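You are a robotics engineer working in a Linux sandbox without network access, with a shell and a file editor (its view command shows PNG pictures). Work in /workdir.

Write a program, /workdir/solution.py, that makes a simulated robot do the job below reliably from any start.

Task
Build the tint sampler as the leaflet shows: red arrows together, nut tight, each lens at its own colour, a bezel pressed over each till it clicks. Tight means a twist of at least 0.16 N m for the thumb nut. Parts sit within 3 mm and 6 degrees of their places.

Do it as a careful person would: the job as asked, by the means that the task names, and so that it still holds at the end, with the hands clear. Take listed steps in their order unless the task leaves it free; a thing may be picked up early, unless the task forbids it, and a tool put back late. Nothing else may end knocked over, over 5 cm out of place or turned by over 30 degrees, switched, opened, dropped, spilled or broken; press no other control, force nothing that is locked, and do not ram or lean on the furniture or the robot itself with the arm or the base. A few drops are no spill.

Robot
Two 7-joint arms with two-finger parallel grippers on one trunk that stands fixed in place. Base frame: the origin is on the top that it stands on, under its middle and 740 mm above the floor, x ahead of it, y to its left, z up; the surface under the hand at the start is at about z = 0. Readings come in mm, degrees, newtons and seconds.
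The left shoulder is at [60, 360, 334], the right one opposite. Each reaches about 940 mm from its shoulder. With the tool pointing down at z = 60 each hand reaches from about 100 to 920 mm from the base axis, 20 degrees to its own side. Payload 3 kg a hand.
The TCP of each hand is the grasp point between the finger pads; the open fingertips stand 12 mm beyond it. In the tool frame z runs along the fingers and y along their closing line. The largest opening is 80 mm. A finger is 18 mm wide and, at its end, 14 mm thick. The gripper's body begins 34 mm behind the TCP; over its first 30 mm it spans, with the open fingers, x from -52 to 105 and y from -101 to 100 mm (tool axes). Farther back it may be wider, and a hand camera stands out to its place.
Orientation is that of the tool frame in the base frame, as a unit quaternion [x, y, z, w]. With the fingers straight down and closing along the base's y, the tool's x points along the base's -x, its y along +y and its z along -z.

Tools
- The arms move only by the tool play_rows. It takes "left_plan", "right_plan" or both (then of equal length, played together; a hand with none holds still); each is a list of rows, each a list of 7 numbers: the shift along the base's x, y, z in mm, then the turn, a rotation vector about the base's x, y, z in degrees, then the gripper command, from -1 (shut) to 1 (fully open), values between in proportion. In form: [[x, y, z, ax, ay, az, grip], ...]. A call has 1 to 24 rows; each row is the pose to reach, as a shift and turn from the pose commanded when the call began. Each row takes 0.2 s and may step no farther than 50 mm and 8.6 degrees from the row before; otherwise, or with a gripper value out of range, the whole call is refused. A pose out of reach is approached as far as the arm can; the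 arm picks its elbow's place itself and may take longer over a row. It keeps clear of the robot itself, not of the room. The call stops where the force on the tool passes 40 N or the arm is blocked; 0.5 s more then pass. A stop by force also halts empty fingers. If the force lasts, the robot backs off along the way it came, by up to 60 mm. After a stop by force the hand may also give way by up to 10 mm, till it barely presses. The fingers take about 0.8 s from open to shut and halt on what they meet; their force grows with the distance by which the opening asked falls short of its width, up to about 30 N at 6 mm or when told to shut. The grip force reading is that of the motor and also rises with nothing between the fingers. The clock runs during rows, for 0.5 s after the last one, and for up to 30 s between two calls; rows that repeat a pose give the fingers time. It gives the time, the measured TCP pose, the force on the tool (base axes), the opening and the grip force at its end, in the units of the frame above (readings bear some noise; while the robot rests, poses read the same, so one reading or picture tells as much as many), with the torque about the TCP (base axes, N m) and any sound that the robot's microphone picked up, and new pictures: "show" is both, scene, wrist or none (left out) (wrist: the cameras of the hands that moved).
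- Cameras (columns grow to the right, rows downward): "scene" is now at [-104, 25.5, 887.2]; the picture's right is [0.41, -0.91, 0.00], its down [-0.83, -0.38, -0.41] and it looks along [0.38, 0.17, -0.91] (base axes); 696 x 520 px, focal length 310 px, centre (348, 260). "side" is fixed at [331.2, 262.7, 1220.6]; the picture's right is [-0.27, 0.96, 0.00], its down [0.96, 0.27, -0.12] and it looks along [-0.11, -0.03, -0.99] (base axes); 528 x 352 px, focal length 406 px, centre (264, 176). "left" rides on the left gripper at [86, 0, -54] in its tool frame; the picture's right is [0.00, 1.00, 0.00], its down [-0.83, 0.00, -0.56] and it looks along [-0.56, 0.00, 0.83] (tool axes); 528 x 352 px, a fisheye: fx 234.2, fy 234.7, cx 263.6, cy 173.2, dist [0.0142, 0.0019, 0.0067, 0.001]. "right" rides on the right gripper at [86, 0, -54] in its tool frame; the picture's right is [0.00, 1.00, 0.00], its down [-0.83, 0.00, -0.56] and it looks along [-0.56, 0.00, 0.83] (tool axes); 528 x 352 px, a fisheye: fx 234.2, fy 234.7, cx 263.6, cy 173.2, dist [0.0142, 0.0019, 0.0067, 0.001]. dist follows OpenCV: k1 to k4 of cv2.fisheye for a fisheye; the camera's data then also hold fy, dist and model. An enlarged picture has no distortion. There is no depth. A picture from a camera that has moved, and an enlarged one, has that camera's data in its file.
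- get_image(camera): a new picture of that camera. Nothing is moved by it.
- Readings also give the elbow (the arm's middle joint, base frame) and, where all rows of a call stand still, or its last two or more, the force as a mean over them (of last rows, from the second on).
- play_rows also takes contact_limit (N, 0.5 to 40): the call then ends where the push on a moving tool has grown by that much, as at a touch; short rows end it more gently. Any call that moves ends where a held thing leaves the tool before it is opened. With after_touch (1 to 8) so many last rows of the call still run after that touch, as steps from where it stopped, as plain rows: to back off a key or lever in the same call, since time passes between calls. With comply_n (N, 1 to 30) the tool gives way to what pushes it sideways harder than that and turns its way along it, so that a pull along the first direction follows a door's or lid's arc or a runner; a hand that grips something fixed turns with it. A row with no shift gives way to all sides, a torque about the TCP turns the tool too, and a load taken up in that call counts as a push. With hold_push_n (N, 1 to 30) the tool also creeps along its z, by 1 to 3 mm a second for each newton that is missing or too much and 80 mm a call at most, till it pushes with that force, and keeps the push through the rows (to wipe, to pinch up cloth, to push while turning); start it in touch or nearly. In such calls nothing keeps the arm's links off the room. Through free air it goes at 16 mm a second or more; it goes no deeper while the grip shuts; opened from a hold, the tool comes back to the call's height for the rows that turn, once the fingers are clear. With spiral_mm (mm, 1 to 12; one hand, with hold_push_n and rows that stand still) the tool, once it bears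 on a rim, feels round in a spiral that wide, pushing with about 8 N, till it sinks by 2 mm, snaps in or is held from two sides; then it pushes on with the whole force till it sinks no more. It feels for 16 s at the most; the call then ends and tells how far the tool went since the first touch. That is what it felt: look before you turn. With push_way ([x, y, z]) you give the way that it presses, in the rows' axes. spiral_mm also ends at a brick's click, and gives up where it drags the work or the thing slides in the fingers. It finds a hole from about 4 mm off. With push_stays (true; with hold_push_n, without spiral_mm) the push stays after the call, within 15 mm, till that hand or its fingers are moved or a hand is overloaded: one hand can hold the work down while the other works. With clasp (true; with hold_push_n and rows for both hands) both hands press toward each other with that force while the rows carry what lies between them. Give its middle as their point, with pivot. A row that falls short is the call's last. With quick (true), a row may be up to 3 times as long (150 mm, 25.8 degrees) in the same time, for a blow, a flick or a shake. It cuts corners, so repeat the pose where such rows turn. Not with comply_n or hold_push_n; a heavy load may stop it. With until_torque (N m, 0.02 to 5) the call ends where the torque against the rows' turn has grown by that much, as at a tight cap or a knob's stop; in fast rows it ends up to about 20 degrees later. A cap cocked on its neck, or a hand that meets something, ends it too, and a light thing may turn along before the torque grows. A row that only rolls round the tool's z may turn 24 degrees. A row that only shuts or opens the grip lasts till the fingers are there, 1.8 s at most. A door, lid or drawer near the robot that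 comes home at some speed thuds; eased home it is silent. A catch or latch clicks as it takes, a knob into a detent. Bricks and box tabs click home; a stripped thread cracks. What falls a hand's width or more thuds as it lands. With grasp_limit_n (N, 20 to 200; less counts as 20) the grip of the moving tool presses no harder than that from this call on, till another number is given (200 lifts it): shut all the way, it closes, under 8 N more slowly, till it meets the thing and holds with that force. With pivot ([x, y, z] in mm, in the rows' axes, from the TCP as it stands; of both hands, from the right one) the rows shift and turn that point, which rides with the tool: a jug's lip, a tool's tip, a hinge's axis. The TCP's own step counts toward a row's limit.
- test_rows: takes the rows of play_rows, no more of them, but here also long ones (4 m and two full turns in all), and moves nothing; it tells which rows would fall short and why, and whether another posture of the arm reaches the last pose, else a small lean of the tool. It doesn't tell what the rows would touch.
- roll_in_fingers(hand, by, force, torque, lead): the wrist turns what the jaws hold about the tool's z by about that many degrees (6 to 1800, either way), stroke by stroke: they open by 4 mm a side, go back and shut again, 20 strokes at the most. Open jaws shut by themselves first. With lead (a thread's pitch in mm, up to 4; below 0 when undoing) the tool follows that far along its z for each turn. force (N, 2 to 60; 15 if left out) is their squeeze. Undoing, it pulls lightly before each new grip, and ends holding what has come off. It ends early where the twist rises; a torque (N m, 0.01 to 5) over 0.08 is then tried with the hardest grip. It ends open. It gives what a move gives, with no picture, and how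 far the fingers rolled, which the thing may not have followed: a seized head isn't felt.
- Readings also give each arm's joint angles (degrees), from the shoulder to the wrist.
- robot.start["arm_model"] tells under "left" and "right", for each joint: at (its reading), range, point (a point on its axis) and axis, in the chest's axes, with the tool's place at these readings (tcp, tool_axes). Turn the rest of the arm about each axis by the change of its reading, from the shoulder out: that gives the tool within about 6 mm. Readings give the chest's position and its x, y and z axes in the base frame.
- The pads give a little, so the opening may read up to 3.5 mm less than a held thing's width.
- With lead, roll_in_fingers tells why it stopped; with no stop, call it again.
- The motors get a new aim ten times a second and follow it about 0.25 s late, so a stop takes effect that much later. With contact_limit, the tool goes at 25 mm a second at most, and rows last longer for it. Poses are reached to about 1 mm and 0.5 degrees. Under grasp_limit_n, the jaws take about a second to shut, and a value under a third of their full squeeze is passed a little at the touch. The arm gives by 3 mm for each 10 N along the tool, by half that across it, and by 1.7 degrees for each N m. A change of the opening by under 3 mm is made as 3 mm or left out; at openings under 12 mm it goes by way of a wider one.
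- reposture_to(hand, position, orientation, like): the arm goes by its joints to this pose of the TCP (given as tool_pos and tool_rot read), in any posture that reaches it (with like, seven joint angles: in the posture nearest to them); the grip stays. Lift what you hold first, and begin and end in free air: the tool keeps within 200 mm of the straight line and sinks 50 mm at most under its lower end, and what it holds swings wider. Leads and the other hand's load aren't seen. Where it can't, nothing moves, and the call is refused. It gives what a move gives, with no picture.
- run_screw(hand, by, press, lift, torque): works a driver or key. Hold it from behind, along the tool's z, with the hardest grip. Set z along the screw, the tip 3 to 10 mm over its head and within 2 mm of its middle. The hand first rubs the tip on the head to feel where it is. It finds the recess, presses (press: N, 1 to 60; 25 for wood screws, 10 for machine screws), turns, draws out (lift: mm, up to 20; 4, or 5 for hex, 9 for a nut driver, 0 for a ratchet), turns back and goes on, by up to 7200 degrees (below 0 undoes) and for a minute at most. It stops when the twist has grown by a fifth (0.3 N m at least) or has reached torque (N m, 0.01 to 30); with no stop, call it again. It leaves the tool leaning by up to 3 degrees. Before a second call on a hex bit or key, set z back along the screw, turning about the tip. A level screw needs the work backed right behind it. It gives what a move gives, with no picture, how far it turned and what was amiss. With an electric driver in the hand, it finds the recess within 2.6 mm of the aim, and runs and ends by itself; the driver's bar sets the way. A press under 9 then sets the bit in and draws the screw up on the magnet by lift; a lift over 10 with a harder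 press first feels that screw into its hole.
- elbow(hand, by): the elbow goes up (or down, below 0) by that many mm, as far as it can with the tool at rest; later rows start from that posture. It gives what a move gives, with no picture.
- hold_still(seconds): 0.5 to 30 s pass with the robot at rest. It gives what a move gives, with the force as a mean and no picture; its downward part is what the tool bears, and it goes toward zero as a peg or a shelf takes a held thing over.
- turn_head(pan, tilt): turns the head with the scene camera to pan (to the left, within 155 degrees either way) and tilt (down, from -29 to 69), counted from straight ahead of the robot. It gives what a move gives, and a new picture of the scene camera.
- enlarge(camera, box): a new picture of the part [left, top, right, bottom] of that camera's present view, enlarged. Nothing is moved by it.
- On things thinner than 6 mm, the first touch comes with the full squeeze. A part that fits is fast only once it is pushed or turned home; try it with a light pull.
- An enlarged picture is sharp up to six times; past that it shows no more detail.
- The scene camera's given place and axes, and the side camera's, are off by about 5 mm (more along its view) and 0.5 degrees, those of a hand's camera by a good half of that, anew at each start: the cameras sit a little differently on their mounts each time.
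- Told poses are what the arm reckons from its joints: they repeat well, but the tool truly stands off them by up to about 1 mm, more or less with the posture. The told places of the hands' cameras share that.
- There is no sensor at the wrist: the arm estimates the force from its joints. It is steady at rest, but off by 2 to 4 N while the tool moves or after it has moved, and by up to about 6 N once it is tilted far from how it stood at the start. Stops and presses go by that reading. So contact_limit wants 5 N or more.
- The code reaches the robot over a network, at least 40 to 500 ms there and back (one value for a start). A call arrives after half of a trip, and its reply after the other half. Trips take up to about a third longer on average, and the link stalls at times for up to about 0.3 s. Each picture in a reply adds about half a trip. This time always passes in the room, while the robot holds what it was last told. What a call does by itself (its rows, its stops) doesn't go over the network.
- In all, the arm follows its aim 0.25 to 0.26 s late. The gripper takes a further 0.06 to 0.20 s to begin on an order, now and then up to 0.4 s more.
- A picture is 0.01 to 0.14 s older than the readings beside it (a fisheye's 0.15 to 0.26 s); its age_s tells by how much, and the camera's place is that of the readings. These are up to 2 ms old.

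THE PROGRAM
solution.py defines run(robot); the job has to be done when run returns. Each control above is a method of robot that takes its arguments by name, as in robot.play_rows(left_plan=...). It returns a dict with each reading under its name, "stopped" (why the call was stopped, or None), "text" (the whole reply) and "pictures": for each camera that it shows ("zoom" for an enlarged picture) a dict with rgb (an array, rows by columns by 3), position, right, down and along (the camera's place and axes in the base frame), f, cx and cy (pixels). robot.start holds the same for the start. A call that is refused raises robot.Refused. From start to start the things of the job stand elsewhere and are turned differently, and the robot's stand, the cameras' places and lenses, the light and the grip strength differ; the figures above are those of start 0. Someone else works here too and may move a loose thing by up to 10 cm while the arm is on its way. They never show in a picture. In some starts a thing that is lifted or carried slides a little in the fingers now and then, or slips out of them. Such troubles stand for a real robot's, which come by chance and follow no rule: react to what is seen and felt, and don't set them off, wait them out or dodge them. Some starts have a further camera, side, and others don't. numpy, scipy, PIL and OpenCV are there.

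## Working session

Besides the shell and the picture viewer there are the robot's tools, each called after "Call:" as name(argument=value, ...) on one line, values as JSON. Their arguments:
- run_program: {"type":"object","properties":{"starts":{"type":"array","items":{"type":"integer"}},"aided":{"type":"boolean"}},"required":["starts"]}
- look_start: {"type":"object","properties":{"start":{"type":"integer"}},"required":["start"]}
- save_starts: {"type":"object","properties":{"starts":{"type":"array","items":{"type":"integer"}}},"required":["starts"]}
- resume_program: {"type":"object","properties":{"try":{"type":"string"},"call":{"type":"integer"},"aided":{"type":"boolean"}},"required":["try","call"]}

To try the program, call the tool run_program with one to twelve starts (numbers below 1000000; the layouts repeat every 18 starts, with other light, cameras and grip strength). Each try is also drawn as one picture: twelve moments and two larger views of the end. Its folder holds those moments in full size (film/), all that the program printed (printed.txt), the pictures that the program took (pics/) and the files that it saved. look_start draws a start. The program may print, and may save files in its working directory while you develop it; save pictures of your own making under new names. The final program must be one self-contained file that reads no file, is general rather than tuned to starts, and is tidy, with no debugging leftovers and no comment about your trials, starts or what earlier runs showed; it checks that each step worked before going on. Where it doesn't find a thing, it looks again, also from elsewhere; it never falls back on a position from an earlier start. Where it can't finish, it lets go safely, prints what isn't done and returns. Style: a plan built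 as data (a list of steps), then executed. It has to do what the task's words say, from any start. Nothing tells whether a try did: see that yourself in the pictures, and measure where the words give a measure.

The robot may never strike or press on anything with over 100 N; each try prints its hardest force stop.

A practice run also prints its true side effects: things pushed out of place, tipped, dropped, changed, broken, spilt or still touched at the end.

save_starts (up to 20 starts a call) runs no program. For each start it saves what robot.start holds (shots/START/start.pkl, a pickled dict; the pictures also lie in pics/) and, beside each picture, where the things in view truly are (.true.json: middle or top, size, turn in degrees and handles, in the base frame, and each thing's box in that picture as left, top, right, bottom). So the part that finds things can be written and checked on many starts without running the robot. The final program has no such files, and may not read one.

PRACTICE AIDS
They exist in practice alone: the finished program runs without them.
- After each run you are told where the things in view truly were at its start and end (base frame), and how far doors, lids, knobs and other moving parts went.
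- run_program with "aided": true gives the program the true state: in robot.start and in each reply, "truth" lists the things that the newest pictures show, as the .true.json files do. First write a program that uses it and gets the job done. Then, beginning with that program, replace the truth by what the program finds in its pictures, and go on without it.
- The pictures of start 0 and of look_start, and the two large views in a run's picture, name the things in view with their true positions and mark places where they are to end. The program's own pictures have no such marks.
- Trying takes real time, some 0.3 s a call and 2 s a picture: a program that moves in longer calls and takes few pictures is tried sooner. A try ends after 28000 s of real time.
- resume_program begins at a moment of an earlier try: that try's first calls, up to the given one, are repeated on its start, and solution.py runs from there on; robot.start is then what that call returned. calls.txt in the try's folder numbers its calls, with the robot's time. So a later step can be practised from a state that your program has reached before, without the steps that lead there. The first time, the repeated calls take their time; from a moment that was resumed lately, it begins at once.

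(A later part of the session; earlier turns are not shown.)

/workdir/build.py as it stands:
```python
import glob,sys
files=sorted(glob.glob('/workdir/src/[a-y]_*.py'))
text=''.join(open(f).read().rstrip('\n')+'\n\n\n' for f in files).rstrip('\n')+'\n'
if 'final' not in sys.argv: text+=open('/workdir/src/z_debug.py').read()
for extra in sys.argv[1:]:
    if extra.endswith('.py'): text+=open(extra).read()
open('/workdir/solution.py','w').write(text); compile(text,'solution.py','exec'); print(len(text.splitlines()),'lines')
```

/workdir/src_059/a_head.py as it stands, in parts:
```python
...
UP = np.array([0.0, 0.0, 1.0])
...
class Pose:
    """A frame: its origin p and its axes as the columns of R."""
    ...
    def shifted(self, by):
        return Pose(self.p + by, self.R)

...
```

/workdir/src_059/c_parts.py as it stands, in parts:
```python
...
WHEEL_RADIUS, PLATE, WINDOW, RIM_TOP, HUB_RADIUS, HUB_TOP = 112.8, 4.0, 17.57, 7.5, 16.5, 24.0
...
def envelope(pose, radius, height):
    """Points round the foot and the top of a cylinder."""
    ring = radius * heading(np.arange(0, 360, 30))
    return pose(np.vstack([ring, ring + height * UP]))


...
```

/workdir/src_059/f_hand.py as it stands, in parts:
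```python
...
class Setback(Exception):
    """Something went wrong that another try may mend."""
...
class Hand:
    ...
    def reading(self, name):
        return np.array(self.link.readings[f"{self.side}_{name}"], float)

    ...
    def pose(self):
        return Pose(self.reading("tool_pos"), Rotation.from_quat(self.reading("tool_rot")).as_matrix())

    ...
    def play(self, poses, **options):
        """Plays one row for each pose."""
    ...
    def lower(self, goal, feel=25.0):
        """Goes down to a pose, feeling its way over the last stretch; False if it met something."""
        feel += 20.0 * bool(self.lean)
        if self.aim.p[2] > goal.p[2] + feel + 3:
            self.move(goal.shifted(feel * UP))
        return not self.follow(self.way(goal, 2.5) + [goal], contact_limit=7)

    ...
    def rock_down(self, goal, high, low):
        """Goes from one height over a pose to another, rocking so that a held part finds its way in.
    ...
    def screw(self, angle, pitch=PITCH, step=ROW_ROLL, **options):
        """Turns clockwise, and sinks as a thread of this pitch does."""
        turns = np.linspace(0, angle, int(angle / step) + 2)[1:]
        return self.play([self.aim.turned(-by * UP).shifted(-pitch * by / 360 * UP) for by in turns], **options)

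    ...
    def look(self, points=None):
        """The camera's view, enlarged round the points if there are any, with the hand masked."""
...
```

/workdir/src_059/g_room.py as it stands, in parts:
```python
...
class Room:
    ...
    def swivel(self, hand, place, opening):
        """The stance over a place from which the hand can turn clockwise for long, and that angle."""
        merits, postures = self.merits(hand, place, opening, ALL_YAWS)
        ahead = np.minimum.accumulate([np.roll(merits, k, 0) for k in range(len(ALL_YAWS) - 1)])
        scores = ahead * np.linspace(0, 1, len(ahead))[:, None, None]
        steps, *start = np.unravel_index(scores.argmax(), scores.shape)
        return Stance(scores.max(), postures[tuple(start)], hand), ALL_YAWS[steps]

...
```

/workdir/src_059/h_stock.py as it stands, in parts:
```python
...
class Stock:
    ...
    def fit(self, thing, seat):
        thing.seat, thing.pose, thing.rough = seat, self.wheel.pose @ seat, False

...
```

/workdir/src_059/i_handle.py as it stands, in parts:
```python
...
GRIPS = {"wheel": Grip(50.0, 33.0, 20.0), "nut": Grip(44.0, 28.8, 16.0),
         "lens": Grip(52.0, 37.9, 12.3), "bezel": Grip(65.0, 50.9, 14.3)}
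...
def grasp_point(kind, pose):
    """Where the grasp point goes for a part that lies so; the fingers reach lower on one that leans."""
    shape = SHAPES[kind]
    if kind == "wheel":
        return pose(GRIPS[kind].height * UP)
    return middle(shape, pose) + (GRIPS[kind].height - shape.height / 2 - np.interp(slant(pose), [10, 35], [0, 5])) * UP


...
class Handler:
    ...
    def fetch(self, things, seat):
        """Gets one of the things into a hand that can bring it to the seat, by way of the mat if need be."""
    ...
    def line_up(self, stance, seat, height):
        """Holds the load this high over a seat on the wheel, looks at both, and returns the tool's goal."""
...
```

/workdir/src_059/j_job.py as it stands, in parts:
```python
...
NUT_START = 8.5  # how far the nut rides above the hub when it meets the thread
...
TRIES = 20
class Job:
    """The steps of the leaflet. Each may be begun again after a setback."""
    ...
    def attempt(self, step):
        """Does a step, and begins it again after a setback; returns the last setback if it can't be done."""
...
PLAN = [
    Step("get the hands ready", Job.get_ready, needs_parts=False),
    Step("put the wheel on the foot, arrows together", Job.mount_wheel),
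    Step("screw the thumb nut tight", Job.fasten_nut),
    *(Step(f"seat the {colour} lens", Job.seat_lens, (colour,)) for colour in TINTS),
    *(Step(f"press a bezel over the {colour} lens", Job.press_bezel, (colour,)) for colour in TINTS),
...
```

View /workdir/v/a.png

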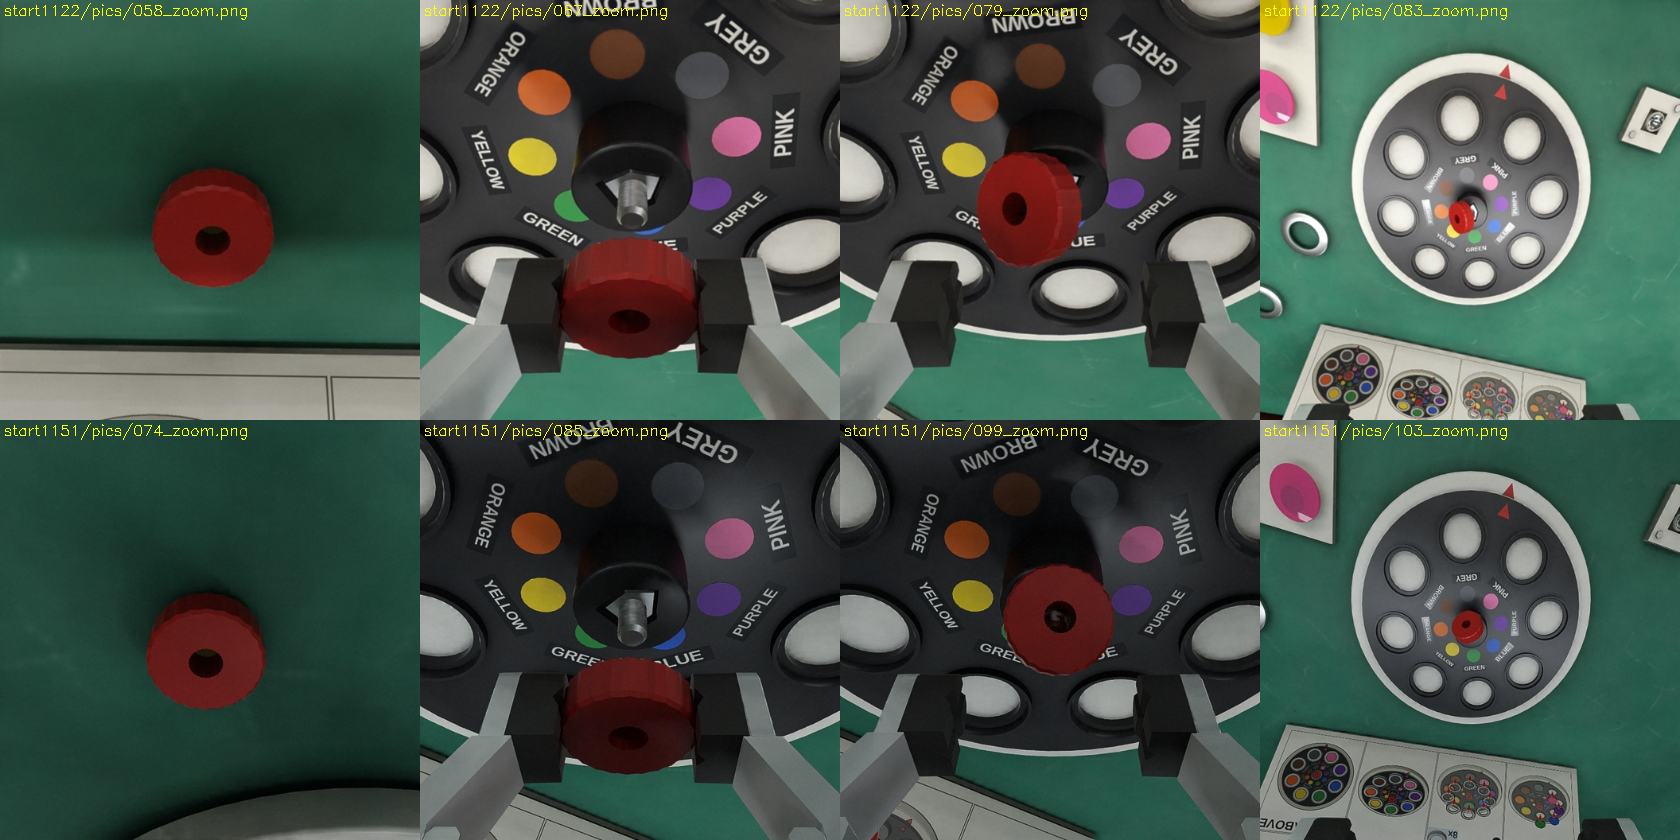

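```bash
cd /workdir && cat src/h_stock.py; sed -n '/^def ways_to_lie/,/^def pinpoint/p' src/d_find.py; diff <(sed -n '/def start_nut/,/def turn_sampler(/p' src_046/j_job.py) <(sed -n '/def start_nut/,/def turn_sampler(/p' src/j_job.py)
```

```text
# ---------------------------------------------------------------- taking stock

TILES, TILE_REACH = grid([100, 500], [-600, -200, 200, 600], [0]), 200.0
# Places and yaws from which the left hand looks round when the head's camera isn't enough; the right one mirrors them.
LOOKOUTS = [([430, 640, 400], -150), ([420, 130, 400], 180), ([150, 760, 400], -120)]
OVERLOOK = 300.0  # from this height a hand's camera sees all of the sampler
SURE, REMEMBERED = 0.64, 0.56  # merits: of a sighting that ends the search, and of the place where a thing last was
AT_SEAT = 7.0  # a part that lies nearer than this to its seat is worked into it where it lies


class Stock:
    """Knows where the parts are, and looks for them when that is in doubt."""

    def __init__(self, link, room):
        self.link, self.room = link, room
        self.foot, self.wheel, self.nut = Thing("foot"), Thing("wheel"), Thing("nut")
        self.lenses = {colour: Thing("lens", colour) for colour in TINTS}
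        self.bezels = [Thing("bezel") for _ in POCKETS]
        self.parts = [self.foot, self.wheel, self.nut, *self.bezels, *self.lenses.values()]
        room.things += self.parts
        self.in_doubt = True
        self.drift = np.zeros(3)  # by how much the head's camera misplaces things
        self.decoys = []  # the kinds and places at which a close look found nothing
        self.overview = self.mat = self.bare = None

    def loose(self, kind):
        return [thing for thing in self.parts if thing.kind == kind and (thing.seat is None or kind == "foot")]

    def floor(self, place):
        """The height of the surface that a small part would lie on at a place."""
        on_wheel = self.wheel.seat is not None and apart(place, self.wheel.pose.p) < WHEEL_RADIUS
        return (FOOT_TOP + PLATE) * on_wheel

    def may_lie(self, view, thing, pose):
        """Whether a small part can be at a pose in a view: it rests on something, and has its own colour there."""
        if thing.kind not in SMALL:
            return True
        shape, fitted = SHAPES[thing.kind], [part for part in self.parts if part.seat]
        place = middle(shape, pose)
        under = [post[3] for part in fitted for post in part.posts if apart(place, post) < post[2] + shape.radius]
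        taken = any(part.kind == thing.kind and apart(place, part.pose.p) < AT_SEAT for part in fitted)
        if taken or not self.floor(place) - 4.5 < underside(shape, pose) < max([PEG_TOP, *under]) + 4.5:
            return False
        if thing.kind == "lens" and self.floor(place):
            sunk = place[2] < self.wheel.pose.p[2] + PLATE + 0.5
            if sunk or apart(place, self.wheel.pose.p) < HUB_RADIUS or empty_pocket(view, pose) \
                    or tint_misfits(view, pose)[thing.colour] > 0.08:
                return False
        core = pose(circle(0, 0, LENS_EDGE / 2, 15.0).points)
        tinted = thing.kind == "lens" and has_tint(view, core, thing.colour).mean() > 0.85
        return tinted or credible(view, thing.kind, pose)

    def views(self, whole, enlarge):
        """Enlarged views, with their centres, of the tiles and the large parts that a camera sees."""
        border = leaflet_border(10)
        leaflet = self.room.leaflet(np.vstack([border, border * [1, 1, 0]]))
        whole.hide(leaflet)
        large = [found.pose.p for kind in ("foot", "wheel") if self.loose(kind)
                 for found in matches(whole, SHAPES[kind], FROM_AFAR[kind][0], [300, 0], 750)[:1]]
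        for centre, reach in [(centre, 30.0) for centre in large] + [(tile, TILE_REACH) for tile in TILES]:
            pixels = whole.project(centre + grid(*[np.linspace(-reach, reach, 5)] * 2, [0]))
            if whole.shows(pixels).mean() > 0.4 and (whole.fisheye is None or whole.scale(centre) > 0.3):
                margin = reach + (35 if reach == TILE_REACH else FOOT_RADIUS)
                view = enlarge(centre + grid([-margin, margin], [-margin, margin], [0]))
                view.hide(leaflet)
                yield view, centre, reach

    def head_views(self):
        for hand in self.room.hands:
            self.room.park(hand)
        for pan, tilt in ((0, 62), (15, 55), (-15, 55)):
            picture = self.link("turn_head", pan=pan, tilt=tilt)["pictures"]["scene"]
            whole = View(picture, told_camera(picture).shifted(self.drift))
            leaflet = find_leaflet(whole)
            if leaflet.support > 0.4:
                self.room.leaflet, self.overview = leaflet.pose, whole
                return self.views(whole, lambda points: self.link.enlarged("scene", whole, whole.project(points)))
        raise Setback("the leaflet is nowhere to be seen")

    def rounds(self):
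        """The views of a search, one standpoint after another; first those on the leaflet's side of the bench."""
        yield self.head_views(), True
        for place, yaw in LOOKOUTS:
            for hand in sorted(self.room.hands, key=lambda hand: -hand.outward * self.room.leaflet.p[1]):
                with suppress(Setback):
                    posture = hand.chain.solve(np.multiply(place, [1, hand.outward, 1]), yaw * hand.outward)[0]
                    self.room.travel(Stance(1, posture, hand)).grip(FULL_OPENING)
                    yield self.views(hand.look(), hand.look), False

    def inspect_sampler(self):
        """Sightings, from straight above, of the mounted sampler and of loose parts that lie on it or beside it."""
        hand = self.room.travel(self.room.stance(self.room.hands, self.foot.pose(OVERLOOK * UP), FULL_OPENING))
        hand.grip(FULL_OPENING)
        view = hand.look(envelope(self.foot.pose, FOOT_RADIUS + 60, FOOT_TOP))
        foot = pinpoint(view, self.foot, 45, self.may_lie)
        if foot is None:
            return []
        self.move_sampler(foot.shifted(FOOT_TOP * UP))
        self.refit_sampler(view, (-3, 0, 3))
        white = ring_colour(view, foot, [117, 120, 123], FOOT_TOP).min()
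        vacant = [pocket for pocket in self.wheel.pose(POCKETS)
                  if ring_colour(view, Pose(pocket), [4, 8], 0).min() > 0.8 * white]
        strays = [found for kind in SMALL if self.loose(kind) for height in (0, FOOT_TOP + RIM_TOP)
                  for found in sightings(view, kind, foot(height * UP), FOOT_RADIUS + 40)
                  if (apart(found.pose.p, foot.p) < FOOT_RADIUS) == (height > 0)
                  and any(self.may_lie(view, thing, found.pose) for thing in self.loose(kind))
                  and not (kind == "lens" and any(apart(found.pose.p, pocket) < AT_SEAT for pocket in vacant))]
        leaning = leaning_lenses(view, foot, [lens.colour for lens in self.loose("lens")])
        return [Sighting("foot", self.foot.pose, 2.0), *strays, *leaning]

    def merit(self, thing, found):
        """How well a sighting suits a thing, by its support, its colour and what is known of its place."""
        stayed = bool(thing.pose and apart(thing.pose.p, found.pose.p) < 25)
        misled = sum(kind == thing.kind and apart(place, found.pose.p) < 20 for kind, place in self.decoys)
        return found.support + 0.05 * stayed - 0.15 * misled - min(3 * found.misfits.get(thing.colour, 0), 0.3)

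    def likeliest(self, sighted):
        """Shares the sightings out among the loose things; where a thing last was counts as a weak sighting."""
        remembered = [Sighting(kind, thing.pose, REMEMBERED, thing.rough, only(thing.colour))
                      for kind in FROM_AFAR for thing in self.loose(kind) if thing.pose]
        distinct, shares = [], {}
        sighted = sorted(sighted, key=lambda found: (list(FROM_AFAR).index(found.kind), -found.support))
        for found in sighted + remembered:
            if not any(explained_by(found, other) for other in distinct):
                distinct.append(found)
        for kind in FROM_AFAR:
            things, options = self.loose(kind), [found for found in distinct if found.kind == kind]
            merits = [self.merit(thing, found) for thing in things for found in options]
            merits = np.reshape(merits, (len(things), len(options)))
            shares.update({things[row]: options[column] for row, column in zip(*linear_sum_assignment(merits, True))})
        return shares

    def survey(self):
        """Looks for the loose parts from one standpoint after another, till all are clearly seen."""
        wanted = [thing for kind in FROM_AFAR for thing in self.loose(kind)]
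        sighted = self.inspect_sampler() if self.wheel.seat else []
        for views, rough in self.rounds():
            sighted += [found for view, centre, reach in views for kind in FROM_AFAR if self.loose(kind)
                        for found in sightings(view, kind, centre, reach, rough, fallen=self.mat is not None)]
            shares = self.likeliest(sighted)
            if all(thing in shares and self.merit(thing, shares[thing]) > SURE for thing in wanted):
                break
        missing = [thing.name for thing in wanted if not thing.pose and thing not in shares]
        if missing:
            raise Setback("not found: " + ", ".join(missing))
        for thing, found in shares.items():
            if not thing.seat:
                thing.pose, thing.rough = found.pose, found.rough
            elif apart(thing.pose.p, found.pose.p) > 6 or abs(wrap(thing.pose.yaw - found.pose.yaw)) > 5:
                self.move_sampler(found.pose.shifted(FOOT_TOP * UP))
        if self.mat is None:
            self.note_fixtures()
        self.bare, self.in_doubt = bare_places(self.overview, self.mat), False

    def note_fixtures(self):
        """Notes the pegs that the lenses lie on, and the colour of the mat."""
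        for lens in self.lenses.values():
            self.room.things.append(Thing("peg", pose=level(lens.pose.p * [1, 1, 0])))
            self.room.things[-1].rough = lens.rough
        self.mat = np.nanmedian([ring_colour(self.overview, bezel.pose, [36, 40], 0) for bezel in self.bezels], 0)

    def correct(self, thing, pose):
        """Takes a close sighting over. What the head's camera saw along with the thing is off by as much."""
        if thing.rough and abs(pose.p[2] - thing.pose.p[2]) < 5:
            error = (pose.p - thing.pose.p) * [1, 1, 0]
            self.drift += error
            self.room.leaflet = self.room.leaflet.shifted(error)
            for other in self.room.things:
                other.pose = other.pose.shifted(error * other.rough)
        thing.pose, thing.rough = pose, False

    def check_tint(self, lens, view):
        """If a lens proves to have the colour of another loose one, the two were mixed up."""
        misfits = tint_misfits(view, lens.pose)
        other = min(self.loose("lens"), key=lambda other: misfits[other.colour] - 0.01 * (other is lens))
        if other is not lens:
            lens.pose, lens.rough, other.pose, other.rough = other.pose, other.rough, lens.pose, lens.rough
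            raise Setback(f"this is the {other.name}")

    def miss(self, thing):
        """From afar the grey lens doesn't show on the grey wheel, so the close looks for it go round the wheel."""
        self.in_doubt = True
        self.decoys.append((thing.kind, thing.pose.p))
        if thing.colour == "grey" and self.floor(thing.pose.p):
            thing.pose = thing.pose.turned(45 * UP, self.wheel.pose.p)
        raise Setback(f"the {thing.name} is not where it was")

    def fit(self, thing, seat):
        thing.seat, thing.pose, thing.rough = seat, self.wheel.pose @ seat, False

    def move_sampler(self, wheel):
        for thing in self.parts:
            thing.pose = wheel @ thing.seat if thing.seat else thing.pose

    def refit_sampler(self, view, turns=(0,)):
        """Finds the mounted wheel anew in a close view; it may have turned by about one of these angles."""
        covered = [apart(POCKETS, bezel.seat.p).argmin() for bezel in self.bezels if bezel.seat]
        shape, spread = wheel_shape(covered, bool(self.nut.seat)), np.array([3, 3, 0.8, 0.1, 0.1, 1.5])
        guesses = [level([*self.wheel.pose.p[:2], FOOT_TOP], self.wheel.pose.yaw + by) for by in turns]
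        fit = max((view.locate(shape, guess, spread) for guess in guesses), key=lambda fit: fit.support)
        if fit.support < 0.42:
            self.miss(self.wheel)
        self.move_sampler(level(fit.pose.p, fit.pose.yaw))


def ways_to_lie(thing):
    """The ways that a thing may lie, in groups from the likeliest on, each with the spread of its guesses."""
    kind, yaw = thing.kind, thing.pose.yaw
    if kind == "foot":
        yield [level([0, 0, 0], yaw)], [2, 2, 0.7, 0.1, 0.1, 0.01]
    elif kind == "wheel":
        yield [level(z * UP, yaw + off) for z, off in grid([0, FOOT_TOP], [-4, 0, 4])], [2, 2, 1, 0.1, 0.1, 2]
        yield resting(kind, [0, 12], [0, 5, 10, 15, 20]), [3, 3, 4, 2.5, 2.5, 2]
    else:
        heights, floors = np.arange(0, 60 if kind == "nut" else 40, 4), [0, 13, 26]
        yield flat(*heights), [1.5, 1.5, 2, 0.1, 0.1, 0.1]
        yield flat(*heights), [2, 2, 3, 5, 5, 0.1]
        yield resting(kind, floors, [17, 35, 55, 75]), [2.5, 2.5, 4, 6, 6, 0.1]
        if kind != "lens":
            yield resting(kind, heights, [180]), [2, 2, 3, 5, 5, 0.1]
            yield resting(kind, floors, [90, 115, 140, 160]), [2.5, 2.5, 4, 6, 6, 0.1]


def pinpoint(view, thing, reach, may_lie):
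33c33,34
<         swivels = [self.room.swivel(hand, grasp_point("nut", self.stock.nut.pose), GRIPS["nut"].wide) for hand in self.hands]
---
>         place = grasp_point("nut", self.stock.nut.pose)
>         swivels = [self.room.swivel(hand, place, GRIPS["nut"].wide) for hand in self.hands]
```

```bash
cd /workdir && cat src/z_debug.py; cat tr.sh; for d in runs/046_*; do echo $d; awk '/start_nut/{f=1} f{print; n++} n>0 && /let_go/{exit}' $d/trace.txt | tail -7 | cut -c1-200; done 2>&1 | head -70; sed -n '/def swivel/,/^    def [a-r]/p' src/g_room.py
```

```text
# ---- development trace
import pickle as _pk, time as _tm
np.set_printoptions(precision=2, suppress=True, linewidth=200)
_T = open('trace.txt', 'w', buffering=1); _S = {'n': 0, 'link': None}
def _log(*a): print('%6.1f' % (_S['link'].readings['time_s'] if _S['link'] else 0), *a, file=_T)
def _p(P): return 'None' if P is None else '%s yaw %.1f tilt %.1f' % (P.p, P.yaw, P.tilt)
def _keep(view, tag):
    _S['n'] += 1; name = 'v%03d_%s' % (_S['n'], tag)
    d = dict(view.__dict__); d['rgb'] = d['rgb'].astype(np.uint8); d['camera'] = (view.camera.p, view.camera.R)
    _pk.dump(d, open(name + '.pkl', 'wb')); return name
def _wrap(owner, name, after=None, before=None):
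    f = owner[name] if isinstance(owner, dict) else getattr(owner, name)
    def g(*a, **k):
        if before: before(*a, **k)
        r = f(*a, **k)
        if after: after(r, *a, **k)
        return r
    owner.__setitem__(name, g) if isinstance(owner, dict) else setattr(owner, name, g)
def _call(r, link, control, **k):
    _S['link'] = link; _S['calls'] = _S.get('calls', 0) + 1
    if r.get('stopped') or r.get('heard'): _log('   ! call', _S['calls'], control, r.get('stopped'), r.get('heard'))
_wrap(Link, '__call__', _call)
_wrap(Job, 'attempt', before=lambda job, step: _log('== STEP', step.title, 'call', _S.get('calls', 0)))
def _dump(*a):
    job = _S.get('job')
    if job: _pk.dump(dict(things=[(t.kind, t.colour, t.pose and (t.pose.p, t.pose.R), t.seat and (t.seat.p, t.seat.R)) for t in job.room.things], leaflet=job.room.leaflet and (job.room.leaflet.p, job.room.leaflet.R), readings={k: v for k, v in job.link.readings.items() if k != 'pictures'}, bare=job.stock.bare, loads=[h.load and (job.room.things.index(h.load), h.hold.p, h.hold.R) for h in job.hands]), open('s%03d.pkl' % _S.get('calls', 0), 'wb'))
_wrap(Job, 'attempt', before=lambda job, step: _S.update(job=job))
_wrap(Setback, '__init__', before=lambda s, *a: (_log('   REFUSED' if isinstance(s, Refusal) else '   SETBACK', *a, 'call', _S.get('calls', 0)), isinstance(s, Refusal) or _dump()))
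_last = {}
_wrap(View, 'locate', lambda r, *a: _last.update(fit=r, all=_last.get('all', []) + [round(r.support, 2)]))
_wrap(globals(), 'pinpoint', lambda r, view, thing, *a: _log('  sight', thing.name, _p(r), 'was', thing.pose.p, _last['all'], _keep(view, thing.kind)), lambda *a: _last.update(all=[]))
_wrap(globals(), 'lens_at_pocket', lambda r, view, pocket: _log('  pocket', r and _p(pocket.inverse() @ r), _last['all'][0], max(_last['all'][1:]), _keep(view, 'pocket')), lambda *a: _last.update(all=[]))
_wrap(Stock, 'refit_sampler', lambda r, s, view, *a: _log('  wheel', _p(s.wheel.pose), 'sup %.2f' % max(_last['all'])), lambda s, view, *a: _last.update(all=[]))
_wrap(Handler, 'refit_hold', lambda r, s, h, view: _log('  hold', h.hold.p, 'tilt %.1f' % h.hold.tilt, 'sup %.2f' % _last['fit'].support, 'w', h.width), lambda s, h, view: _log('  look', _keep(view, 'hold')))
_wrap(Hand, 'rock_down', lambda r, h, goal, *a: _log('  rock', a, '%.2f' % r, 'xy', (h.pose.p - goal.p)[:2], 'F', h.reading('wrist_force'), 'w', h.width))
_wrap(Hand, 'screw', lambda r, h, angle, *a, **k: _log('  screw', angle, 'z %.1f' % h.pose.p[2], 'Tz', h.reading('wrist_torque')[2], 'F', h.reading('wrist_force'), h.posture.round()))
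_wrap(Hand, 'calibrate', lambda r, h: _log('  calibrate', r, h.mount.p))
_wrap(Room, 'travel', lambda r, room, st: _log('  travel', st.hand.side, 'merit %.1f' % st.merit, st.hand.pose.p.round(), 'yaw %.0f' % st.hand.yaw, st.hand.posture.round()))
_wrap(Stock, 'survey', lambda r, s: _log('  survey', [(t.name, *t.pose.p[:2].round().tolist()) for t in s.parts if t.seat is None]))
_wrap(Stock, 'likeliest', lambda r, s, x: _log('  round', len(r), 'weakest', sorted((round(float(s.merit(t, f)), 2), t.name, *f.pose.p.round().tolist()) for t, f in r.items())[:3]))
_wrap(Stock, 'inspect_sampler', lambda r, s: _log('  inspect', [(f.kind, round(f.support, 2), *f.pose.p.round().tolist()) for f in r]))
_wrap(globals(), 'tint_misfits', lambda r, view, lens: view.camera.p[2] < 200 and _log('  tint', sorted((round(float(v), 3), k) for k, v in r.items())[:2]))
_wrap(Job, 'press', lambda r, job, h, pose: _log('  pressed', '%.2f' % (h.pose.p[2] - pose.p[2]), 'w', h.width))
_wrap(Stock, 'fit', before=lambda s, thing, seat: _log('  FIT', thing.name, (s.wheel.pose @ seat).inverse()(thing.pose.p), 'tilt %.1f' % thing.pose.tilt))
_wrap(globals(), 'shows_chamfer', lambda r, view, lens: _log('  chamfer', r, _keep(view, 'chamfer')))
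_wrap(Handler, 'let_go', before=lambda s, h: h.load and h.pose.p[2] < 70 and not s.on_sampler(Thing('nut', pose=h.pose)) and _log('  letgo', h.load.name, h.pose.p.round(1), 'lean', h.lean, 'tilt %.0f' % (h.pose @ h.hold).tilt, 'F', h.reading('wrist_force')))

def _tp(h, q, *s, o=Hand.take_posture):
    a = h.posture
    try: o(h, q, *s)
    except Setback as e:
        _log('   LEG', h.side, a.round().tolist(), q.round().tolist(), h.load and h.load.name); raise
Hand.take_posture = _tp
#!/bin/bash
# tr.sh run from to [exclude]
awk -v a=$2 -v b=$3 '$1+0>=a && $1+0<=b' runs/$1*/trace.txt | grep -v "${4:-look v}" | sed 's/ yaw -\?0.0 tilt 0.0//; s/np.float64(\([0-9.]\{3\}\)[0-9]*)/\1/; s/; the commanded.*//; s/  */ /g; s/\(\[[0-9.]*, [0-9.]*, [0-9.]*\),[0-9., ]*\]/\1..]/' | cut -c1-${W:-170}
runs/046_start1098
runs/046_start1099
runs/046_start1100
runs/046_start1104
runs/046_start1106
runs/046_start1107
runs/046_start1108
runs/046_start1109
runs/046_start1110
runs/046_start1111
runs/046_start1112
runs/046_start1115
    def swivel(self, hand, place, opening):
        """The stance over a place from which the hand can turn clockwise for long, and that angle."""
        merits, postures = self.merits(hand, place, opening, ALL_YAWS)
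        ahead = np.minimum.accumulate([np.roll(merits, k, 0) for k in range(len(ALL_YAWS) - 1)])
        scores = ahead * np.linspace(0, 1, len(ahead))[:, None, None]
        steps, *start = np.unravel_index(scores.argmax(), scores.shape)
        return Stance(scores.max(), postures[tuple(start)], hand), ALL_YAWS[steps]

    def route(self, hand, goal, margin):
```

```bash
cd /workdir && cat > x20.py <<'E'

PLAN[:] = PLAN[:3]; TRIES = 1
def _sn(self):
    handler, seat = self.handler, Pose((HUB_TOP + NUT_START) * UP)
    hand, _ = handler.fetch([self.stock.nut], self.stock.wheel.pose @ seat)
    stance, span = self.room.swivel(hand, grasp_point("nut", self.stock.wheel.pose @ seat), GRIPS["nut"].wide)
    goal = handler.line_up(stance, seat, 14)
    def st(tag): print(tag, 'call', _S['calls'], 'd', (hand.pose.p - goal.p).round(2), 'aim %.2f' % (hand.aim.p[2] - goal.p[2]), 'F', hand.reading('wrist_force'), 'T', hand.reading('wrist_torque'), 'w', hand.width)
    print('span', span, hand.side, hand.posture, 'hold', hand.hold.p, hand.hold.tilt); st('lined')
    ok = hand.lower(goal.shifted(6 * UP)); st('low')
    r = hand.rock_down(goal, 6, -1.5); st('rock')
    hand.load = None
    self.stock.fit(self.stock.nut, seat)
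    hand.screw(span); st('screw')
    low = hand.aim
    for z in (1, 2, 3, 4, 5, 6):
        hand.play([low.shifted(z * UP)] * 3); st('pull%d' % z)
    hand.look(envelope(self.stock.nut.pose, 50, 0))
    raise Setback('end')
Job.start_nut = _sn
Job.give_up = lambda self: None
def run(robot):
    job = Job(robot)
    for step in PLAN: job.attempt(step)
E
python build.py x20.py; for d in runs/04[0-9]_* runs/05[0-8]_*; do [ -f $d/trace.txt ] && grep -A1 -m1 'rock (6, -1.5)' $d/trace.txt | tr '\n' ' ' | sed "s/  */ /g; s|^|${d:5} |" | cut -c1-175 && echo; done | grep -v '^$' | sort -u -k1.10,1.14 | head -40
```

```text
2133 lines
042_start1010  131.7 rock (6, -1.5) -0.96 xy [-0.22 0.36] F [1. 0.8 1.4] w 28.8 131.7 FIT nut [-114.17 -155.04 -55.49] tilt 0.0 
042_start1011  104.4 rock (6, -1.5) -1.30 xy [0.17 0.44] F [0.8 0.9 0.2] w 28.6 104.4 FIT nut [-159.82 -215.27 -56.24] tilt 0.0 
042_start1013  153.0 rock (6, -1.5) -1.45 xy [-0.33 -0.23] F [ 0.4 -1. -0.7] w 29.0 153.0 FIT nut [-11.09 -42.74 -30.94] tilt 0.0 
042_start1015  109.9 rock (6, -1.5) -1.35 xy [-0.36 0.2 ] F [-1.1 3.2 1. ] w 28.8 109.9 FIT nut [ 92.45 314.11 -56.08] tilt 0.0 
042_start1017  144.1 rock (6, -1.5) 3.47 xy [0.02 0.13] F [-0.6 -1.6 0.4] w 28.1 144.1 SETBACK the nut did not go onto the stud call 83 
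046_start1098  113.6 rock (6, -1.5) 0.99 xy [0.55 0.04] F [-0.9 -0.2 10.4] w 28.5 113.6 FIT nut [-152.19 -157.63 -56.24] tilt 0.0 
046_start1099  130.4 rock (6, -1.5) -2.39 xy [0.24 1.1 ] F [ 0.1 0.8 -0.1] w 29.0 130.4 FIT nut [ -39.47 -188. -56.48] tilt 0.0 
046_start1100  118.3 rock (6, -1.5) -1.63 xy [-0.05 0.71] F [0.1 4.8 0.3] w 28.3 118.3 FIT nut [-115.45 -155.77 -55.71] tilt 0.0 
046_start1104  112.3 rock (6, -1.5) -2.01 xy [-0.47 1.16] F [-0.2 -0.5 1.4] w 28.4 112.3 FIT nut [-179.5 -109.88 -56.22] tilt 0.0 
051_start1105  138.1 rock (6, -1.5) -1.73 xy [-0.4 1.1] F [ 3.4 2.3 -0.5] w 28.7 138.1 FIT nut [ 96.27 314.87 -56.02] tilt 0.0 
046_start1106  188.6 rock (6, -1.5) 1.16 xy [ 1.04 -0.65] F [-0.1 0. 2.1] w 29.1 188.6 FIT nut [ 11.51 -220.42 -55.71] tilt 0.0 
046_start1107  175.7 rock (6, -1.5) 3.71 xy [ 1.37 -1.54] F [-3.3 -0.4 9.2] w 28.6 175.7 SETBACK the nut did not go onto the stud call 104 
046_start1108  210.1 rock (6, -1.5) -0.99 xy [ 0.06 -0.2 ] F [-1. 2.4 4.5] w 28.6 210.1 FIT nut [-135.34 -194.93 -55.43] tilt 0.0 
046_start1109  119.5 rock (6, -1.5) -1.04 xy [0.23 0.16] F [ 0.3 -0.7 -0.2] w 29.0 119.5 FIT nut [-101.75 -271.53 -56.49] tilt 0.0 
046_start1110  135.7 rock (6, -1.5) 0.92 xy [-0.02 -0.5 ] F [ 0.9 -0.1 11.5] w 29.2 135.7 FIT nut [ 139.73 -194.94 -55.96] tilt 0.0 
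046_start1111  152.4 rock (6, -1.5) -1.74 xy [ 0.29 -0.46] F [-1.7 0.1 1.3] w 28.4 152.4 FIT nut [-158.27 -48.84 -55.96] tilt 0.0 
046_start1112  98.7 rock (6, -1.5) 1.01 xy [ 0.67 -1.13] F [-0.9 0.3 5.3] w 29.1 98.7 FIT nut [ -78.15 -168.63 -56.15] tilt 0.0 
051_start1113  137.4 rock (6, -1.5) -1.28 xy [ 0.26 -0.73] F [ 1.2 -2.8 0.5] w 28.5 137.4 FIT nut [-167.17 -105.09 -56.41] tilt 0.0 
051_start1114  151.7 rock (6, -1.5) 0.22 xy [0.65 0.39] F [0.4 3.7 4.6] w 29.1 151.7 FIT nut [-167.04 -63.57 -56.47] tilt 0.0 
046_start1115  130.6 rock (6, -1.5) -2.23 xy [0.72 0.6 ] F [-1.3 2.4 -2.4] w 28.6 130.6 FIT nut [ -85.41 -161.23 -56. ] tilt 0.0 
047_start1119  99.5 rock (6, -1.5) 3.06 xy [0.21 0.14] F [0.1 0.1 1.1] w 28.3 99.5 SETBACK the nut did not go onto the stud call 61 
047_start1120  109.6 rock (6, -1.5) -2.26 xy [0.6 1. ] F [0.9 0.7 1.8] w 28.5 109.6 FIT nut [ 8.66 -213.25 -55.98] tilt 0.0 
047_start1121  108.8 rock (6, -1.5) -0.99 xy [0.57 0.5 ] F [1.9 0.1 0.9] w 28.8 108.8 FIT nut [ -43.76 -183.65 -56.19] tilt 0.0 
050_start18  462.2 rock (6, -1.5) -1.00 xy [-0.59 -0.11] F [-3.1 -1. 1.1] w 28.5 462.2 FIT nut [-153.76 -159.31 -56.17] tilt 0.0 
050_start19  356.5 rock (6, -1.5) -2.00 xy [0.47 0.92] F [0.2 1. 1.8] w 29.0 356.5 FIT nut [ -46.01 -212.92 -56.01] tilt 0.0 
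052_start2  124.3 rock (6, -1.5) -0.81 xy [0.01 0.28] F [0.4 2.8 1.8] w 28.5 124.3 FIT nut [-116.35 -155.64 -55.21] tilt 0.0 
050_start2  576.0 rock (6, -1.5) -0.85 xy [0.28 0.43] F [-1.1 1.8 4.3] w 28.9 576.0 FIT nut [ 21.63 -181.16 -56.05] tilt 0.0 
050_start3  343.7 rock (6, -1.5) 0.86 xy [ 1.12 -0.03] F [-0.1 -0.4 11.2] w 28.4 343.7 FIT nut [-158.73 -217.3 -56.7 ] tilt 0.0 
056_start30  118.8 rock (6, -1.5) -1.33 xy [-0.71 -0.06] F [-0.4 0.2 -0.7] w 29.0 118.8 FIT nut [ 138.01 -196.01 -56.12] tilt 0.0 
050_start30  344.0 rock (6, -1.5) -1.21 xy [-0.98 -0.36] F [-0.6 1.4 -1.3] w 29.0 344.0 FIT nut [ 137.35 -196.43 -56.54] tilt 0.0 
052_start33  130.7 rock (6, -1.5) 0.97 xy [ 0.03 -0.34] F [-0.1 -0.1 5.9] w 28.4 130.7 FIT nut [-168.48 -104.72 -55.87] tilt 0.0 
050_start33  559.3 rock (6, -1.5) -1.00 xy [-0.34 0.19] F [ 0.5 1.8 -5.4] w 28.4 559.3 FIT nut [-166.3 -104.9 -55.51] tilt 0.1 
050_start4  487.0 rock (6, -1.5) -2.25 xy [-0.57 0.29] F [-4. 1.2 0.8] w 28.6 487.0 FIT nut [ 7.64 -212.4 -56.46] tilt 0.0 
049_start5  337.6 rock (6, -1.5) -1.73 xy [-0.04 0.57] F [-0.3 -0.9 0.5] w 28.5 337.6 FIT nut [ -45.43 -191.34 -56.03] tilt 0.0 
056_start7  121.7 rock (6, -1.5) 1.24 xy [ 0.7 -0.18] F [-1.5 1.2 6.6] w 28.8 121.7 FIT nut [ 89.74 315.52 -56.04] tilt 0.0 
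049_start7  207.9 rock (6, -1.5) -1.55 xy [0.31 0.02] F [-0.6 0.5 0.5] w 29.2 207.9 FIT nut [129.23 231.5 -55.86] tilt 0.0 
050_start7  372.1 rock (6, -1.5) 1.14 xy [0.43 0.19] F [0.2 3.7 8.1] w 28.8 372.1 FIT nut [ 88.79 315.81 -56.61] tilt 0.0 
041_start73  94.7 rock (6, -1.5) -1.26 xy [0.86 0.24] F [ 4.4 0.7 -1.2] w 29.1 94.7 FIT nut [ -38.92 -186.99 -55.77] tilt 0.0 
041_start76  100.6 rock (6, -1.5) -2.03 xy [-0.04 0.47] F [-0.8 3.3 1.7] w 28.6 100.6 FIT nut [ 6.88 -212.72 -56.21] tilt 0.0 
041_start83  109.8 rock (6, -1.5) -2.08 xy [0.09 0.72] F [-0.2 0.2 2.7] w 28.9 109.8 FIT nut [ -95.38 -274.74 -56.18] tilt 0.0 
```

Call:
run_program(starts=[1122,1151,1117])

```text
start 1122: the program ran to its end; ended at 133 s after 63 calls; force stops 0; side effects: ts knob is still touched; picture: runs/060_start1122/film.png
truly, at the start (base frame, mm): sampler foot middle [340.0, 180.0, 29.0], turned -90.0 degrees; lens wheel middle [342.0, 540.0, 12.0], turned 104.0 degrees; tinted lens disc middle [307.0, -87.0, 23.0], turned -86.0 degrees; tinted lens disc middle [231.0, -148.0, 23.0], turned -94.0 degrees; tinted lens disc middle [300.0, -225.0, 23.0], turned -90.0 degrees; tinted lens disc middle [231.0, -17.0, 23.0], turned -96.0 degrees; tinted lens disc middle [231.0, -226.0, 23.0], turned -94.0 degrees; tinted lens disc middle [295.0, -152.0, 23.0], turned -89.0 degrees; tinted lens disc middle [230.0, -85.0, 23.0], turned -90.0 degrees; tinted lens disc middle [295.0, -18.0, 23.0], turned -98.0 degrees; thumb nut middle [518.0, 292.0, 8.0], turned 105.0 degrees; bezel ring middle [541.0, -62.0, 5.0], turned -129.0 degrees; bezel ring middle [386.0, -87.0, 5.0], turned -90.0 degrees; bezel ring middle [457.0, -246.0, 5.0], turned -69.0 degrees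; bezel ring middle [347.0, -302.0, 5.0], turned -107.0 degrees; bezel ring middle [427.0, -1.0, 5.0], turned 142.0 degrees
truly, at the end (base frame, mm): sampler foot middle [340.0, 180.0, 34.0], turned -90.0 degrees; lens wheel middle [340.0, 181.0, 39.0], turned -91.0 degrees; tinted lens disc middle [307.0, -87.0, 23.0], turned -86.0 degrees; tinted lens disc middle [231.0, -148.0, 23.0], turned -94.0 degrees; tinted lens disc middle [300.0, -225.0, 23.0], turned -90.0 degrees; tinted lens disc middle [231.0, -17.0, 23.0], turned -96.0 degrees; tinted lens disc middle [231.0, -226.0, 23.0], turned -94.0 degrees; tinted lens disc middle [295.0, -152.0, 23.0], turned -89.0 degrees; tinted lens disc middle [230.0, -85.0, 23.0], turned -90.0 degrees; tinted lens disc middle [295.0, -18.0, 23.0], turned -98.0 degrees; thumb nut middle [340.0, 181.0, 65.0], turned -119.0 degrees; bezel ring middle [541.0, -62.0, 5.0], turned -129.0 degrees; bezel ring middle [386.0, -87.0, 5.0], turned -90.0 degrees; bezel ring middle [457.0, -246.0, 5.0], turned -69.0 degrees; bezel ring middle [347.0, -302.0, 5.0], turned -107.0 degrees; bezel ring middle [427.0, -1.0, 5.0], turned 142.0 degrees
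span 285.0 left [ 30.7  -0.1   1.8 167.7  -0.6  12.6  92.9] hold [-0.23 -0.08 16.18] 179.213331716135
lined call 53 d [-0.02  0.18 14.03] aim 14.03 F [-0.1 -0.8 -2.8] T [0.01 0.1  0.14] w 28.6
low call 54 d [-0.02  0.88  6.03] aim 6.00 F [ 0.8  1.2 -1.2] T [-0.15  0.03  0.06] w 28.6
rock call 55 d [-0.12  1.08 -2.07] aim -1.50 F [ 1.7 -1.4 -4.3] T [0.17 0.2  0.  ] w 28.6
screw call 56 d [-2.12  0.98 -3.07] aim -2.49 F [ -0.7  -2.8 -14.7] T [ 0.03 -0.03 -0.1 ] w 28.6
pull1 call 57 d [-2.12  0.98 -3.07] aim -1.49 F [-6.6  0.1 -4.5] T [-0.12  0.12 -0.02] w 28.6
pull2 call 58 d [-0.92  0.88 -2.97] aim -0.49 F [ -0.4  -1.2 -20.2] T [ 0.01 -0.07  0.03] w 28.6
pull3 call 59 d [-0.42  1.38 -1.67] aim 0.51 F [  0.1   0.5 -19.6] T [-0.19 -0.02  0.02] w 28.6
pull4 call 60 d [-0.92  0.98 -0.17] aim 1.51 F [ -0.1  -1.2 -19.4] T [0.03 0.   0.04] w 28.6
pull5 call 61 d [-0.62  1.78  0.73] aim 2.51 F [  0.4  -0.1 -19.6] T [-0.01  0.15  0.01] w 28.6
pull6 call 62 d [-0.22  1.48  2.03] aim 3.51 F [  1.7   0.5 -19.1] T [-0.08  0.32  0.02] w 28.6
screw the thumb nut tight: end

start 1151: the program ran to its end; ended at 136 s after 73 calls; force stops 0; side effects: ts knob is still touched; picture: runs/060_start1151/film.png
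truly, at the start (base frame, mm): sampler foot middle [361.0, 164.0, 29.0], turned -91.0 degrees; lens wheel middle [269.0, 512.0, 12.0], turned 108.0 degrees; tinted lens disc middle [295.0, -87.0, 23.0], turned -91.0 degrees; tinted lens disc middle [230.0, -155.0, 23.0], turned -90.0 degrees; tinted lens disc middle [297.0, -222.0, 23.0], turned -90.0 degrees; tinted lens disc middle [227.0, -18.0, 23.0], turned -81.0 degrees; tinted lens disc middle [232.0, -229.0, 23.0], turned -96.0 degrees; tinted lens disc middle [300.0, -155.0, 23.0], turned -90.0 degrees; tinted lens disc middle [230.0, -85.0, 23.0], turned -90.0 degrees; tinted lens disc middle [295.0, -11.0, 23.0], turned -96.0 degrees; thumb nut middle [452.0, 325.0, 8.0], turned -92.0 degrees; bezel ring middle [114.0, -211.0, 5.0], turned 159.0 degrees; bezel ring middle [355.0, -291.0, 5.0], turned -108.0 degrees; bezel ring middle [141.0, -33.0, 5.0], turned -22.0 degrees; bezel ring middle [247.0, -370.0, 5.0], turned 65.0 degrees; bezel ring middle [414.0, -81.0, 5.0], turned -70.0 degrees
truly, at the end (base frame, mm): sampler foot middle [361.0, 164.0, 32.0], turned -90.0 degrees; lens wheel middle [362.0, 164.0, 38.0], turned -91.0 degrees; tinted lens disc middle [295.0, -87.0, 23.0], turned -91.0 degrees; tinted lens disc middle [230.0, -155.0, 23.0], turned -90.0 degrees; tinted lens disc middle [297.0, -222.0, 23.0], turned -90.0 degrees; tinted lens disc middle [227.0, -18.0, 23.0], turned -81.0 degrees; tinted lens disc middle [232.0, -229.0, 23.0], turned -96.0 degrees; tinted lens disc middle [300.0, -155.0, 23.0], turned -90.0 degrees; tinted lens disc middle [230.0, -85.0, 23.0], turned -90.0 degrees; tinted lens disc middle [295.0, -11.0, 23.0], turned -96.0 degrees; thumb nut middle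 [361.0, 164.0, 64.0], turned -165.0 degrees; bezel ring middle [114.0, -211.0, 5.0], turned 159.0 degrees; bezel ring middle [355.0, -291.0, 5.0], turned -108.0 degrees; bezel ring middle [141.0, -33.0, 5.0], turned -22.0 degrees; bezel ring middle [247.0, -370.0, 5.0], turned 65.0 degrees; bezel ring middle [414.0, -81.0, 5.0], turned -70.0 degrees
span 255.0 left [ 26.7   2.8   6.  163.1  -1.2  14.   78.7] hold [-1.26  0.05 15.65] 179.44728733259043
lined call 61 d [ 1.42  1.21 14.64] aim 14.64 F [-0.3  0.4  1.2] T [ 0.18 -0.17  0.  ] w 28.5
low call 62 d [0.12 0.21 5.54] aim 6.00 F [-0.2  0.6  0.3] T [ 0.1  -0.02 -0.15] w 28.5
rock call 63 d [ 0.72 -0.49  0.74] aim -1.50 F [1.2 2.2 8.8] T [ 0.03 -0.08 -0.04] w 28.5
screw call 64 d [-0.68  1.01 -3.46] aim -2.39 F [-2.8  6.2  3.4] T [-0.1  -0.06 -0.03] w 28.5
pull1 call 65 d [-0.68  1.01 -3.46] aim -1.39 F [-1.7  4.8 -1. ] T [-0.08 -0.04 -0.06] w 28.5
pull2 call 66 d [-0.58  1.01 -3.46] aim -0.39 F [-1.   4.3 -5.5] T [-0.06 -0.01 -0.07] w 28.5
pull3 call 67 d [-0.68  1.01 -3.46] aim 0.61 F [ -1.5   3.3 -11.4] T [-0.07  0.01 -0.08] w 28.5
pull4 call 68 d [-0.08  0.41 -2.26] aim 1.61 F [ -0.1   1.  -16. ] T [-0.09 -0.01 -0.09] w 28.5
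pull5 call 69 d [-0.68  0.61 -0.76] aim 2.61 F [  0.6   1.  -16.5] T [-0.14  0.12 -0.16] w 28.5
pull6 call 70 d [-0.18  0.61  0.64] aim 3.61 F [  0.5   1.1 -17.2] T [-0.17  0.11 -0.17] w 28.5
screw the thumb nut tight: end

start 1117: the program ran to its end; ended at 113 s after 62 calls; force stops 0; side effects: ts knob is still touched; picture: runs/060_start1117/film.png
truly, at the start (base frame, mm): sampler foot middle [383.0, 177.0, 29.0], turned -90.0 degrees; lens wheel middle [375.0, 586.0, 12.0], turned 61.0 degrees; tinted lens disc middle [300.0, -85.0, 23.0], turned -90.0 degrees; tinted lens disc middle [230.0, -155.0, 23.0], turned -90.0 degrees; tinted lens disc middle [300.0, -225.0, 23.0], turned -90.0 degrees; tinted lens disc middle [230.0, -15.0, 23.0], turned -90.0 degrees; tinted lens disc middle [228.0, -230.0, 23.0], turned -81.0 degrees; tinted lens disc middle [300.0, -155.0, 23.0], turned -90.0 degrees; tinted lens disc middle [237.0, -90.0, 23.0], turned -95.0 degrees; tinted lens disc middle [300.0, -15.0, 23.0], turned -90.0 degrees; thumb nut middle [423.0, 365.0, 8.0], turned -12.0 degrees; bezel ring middle [449.0, 6.0, 5.0], turned -89.0 degrees; bezel ring middle [168.0, 59.0, 5.0], turned -162.0 degrees; bezel ring middle [634.0, -235.0, 5.0], turned -143.0 degrees; bezel ring middle [93.0, -97.0, 5.0], turned -17.0 degrees; bezel ring middle [482.0, -117.0, 5.0], turned 136.0 degrees
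truly, at the end (base frame, mm): sampler foot middle [381.0, 177.0, 31.0], turned -91.0 degrees; lens wheel middle [381.0, 178.0, 36.0], turned -93.0 degrees; tinted lens disc middle [300.0, -85.0, 23.0], turned -90.0 degrees; tinted lens disc middle [230.0, -155.0, 23.0], turned -90.0 degrees; tinted lens disc middle [300.0, -225.0, 23.0], turned -90.0 degrees; tinted lens disc middle [230.0, -15.0, 23.0], turned -90.0 degrees; tinted lens disc middle [228.0, -230.0, 23.0], turned -81.0 degrees; tinted lens disc middle [300.0, -155.0, 23.0], turned -90.0 degrees; tinted lens disc middle [237.0, -90.0, 23.0], turned -95.0 degrees; tinted lens disc middle [300.0, -15.0, 23.0], turned -90.0 degrees; thumb nut middle [381.0, 177.0, 63.0], turned -76.0 degrees; bezel ring middle [449.0, 6.0, 5.0], turned -89.0 degrees; bezel ring middle [168.0, 59.0, 5.0], turned -162.0 degrees; bezel ring middle [634.0, -235.0, 5.0], turned -143.0 degrees; bezel ring middle [93.0, -97.0, 5.0], turned -17.0 degrees; bezel ring middle [482.0, -117.0, 5.0], turned 136.0 degrees
span 270.0 left [ 29.6   4.2  -0.1 160.7  -1.2  15.7  90.6] hold [-0.72  0.11 16.29] 177.72961927636896
lined call 52 d [ 0.42  0.8  14.31] aim 14.31 F [0.4 0.4 0.4] T [0.01 0.07 0.11] w 29.2
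low call 53 d [0.32 0.5  5.71] aim 6.00 F [0.3 0.  1. ] T [-0.05  0.1   0.08] w 29.2
rock call 54 d [-0.38  0.6  -1.89] aim -1.50 F [0.  3.7 0.6] T [-0.34  0.09 -0.18] w 28.5
screw call 55 d [ 0.62  0.7  -2.59] aim -2.44 F [-0.5  2.1  0.9] T [-0.41  0.07  0.14] w 28.5
pull1 call 56 d [ 0.62  0.7  -2.49] aim -1.44 F [ 0.7  1.2 -3.5] T [-0.41  0.06  0.09] w 28.5
pull2 call 57 d [ 0.62  0.7  -2.49] aim -0.44 F [ 1.9  0.2 -8.4] T [-0.4   0.04  0.09] w 28.5
pull3 call 58 d [ 0.12  1.   -2.49] aim 0.56 F [ -0.3   1.  -12.8] T [-0.35  0.05  0.1 ] w 28.5
pull4 call 59 d [-0.68  1.1  -1.79] aim 1.56 F [  0.2   1.4 -16.9] T [-0.23  0.07  0.05] w 28.5
pull5 call 60 d [-1.18  0.6  -1.29] aim 2.56 F [  0.2   1.2 -17.2] T [-0.19  0.1   0.02] w 28.5
pull6 call 61 d [-0.98  1.1  -0.19] aim 3.56 F [  0.4   1.9 -17.1] T [-0.28  0.15 -0.02] w 28.5
screw the thumb nut tight: end
```

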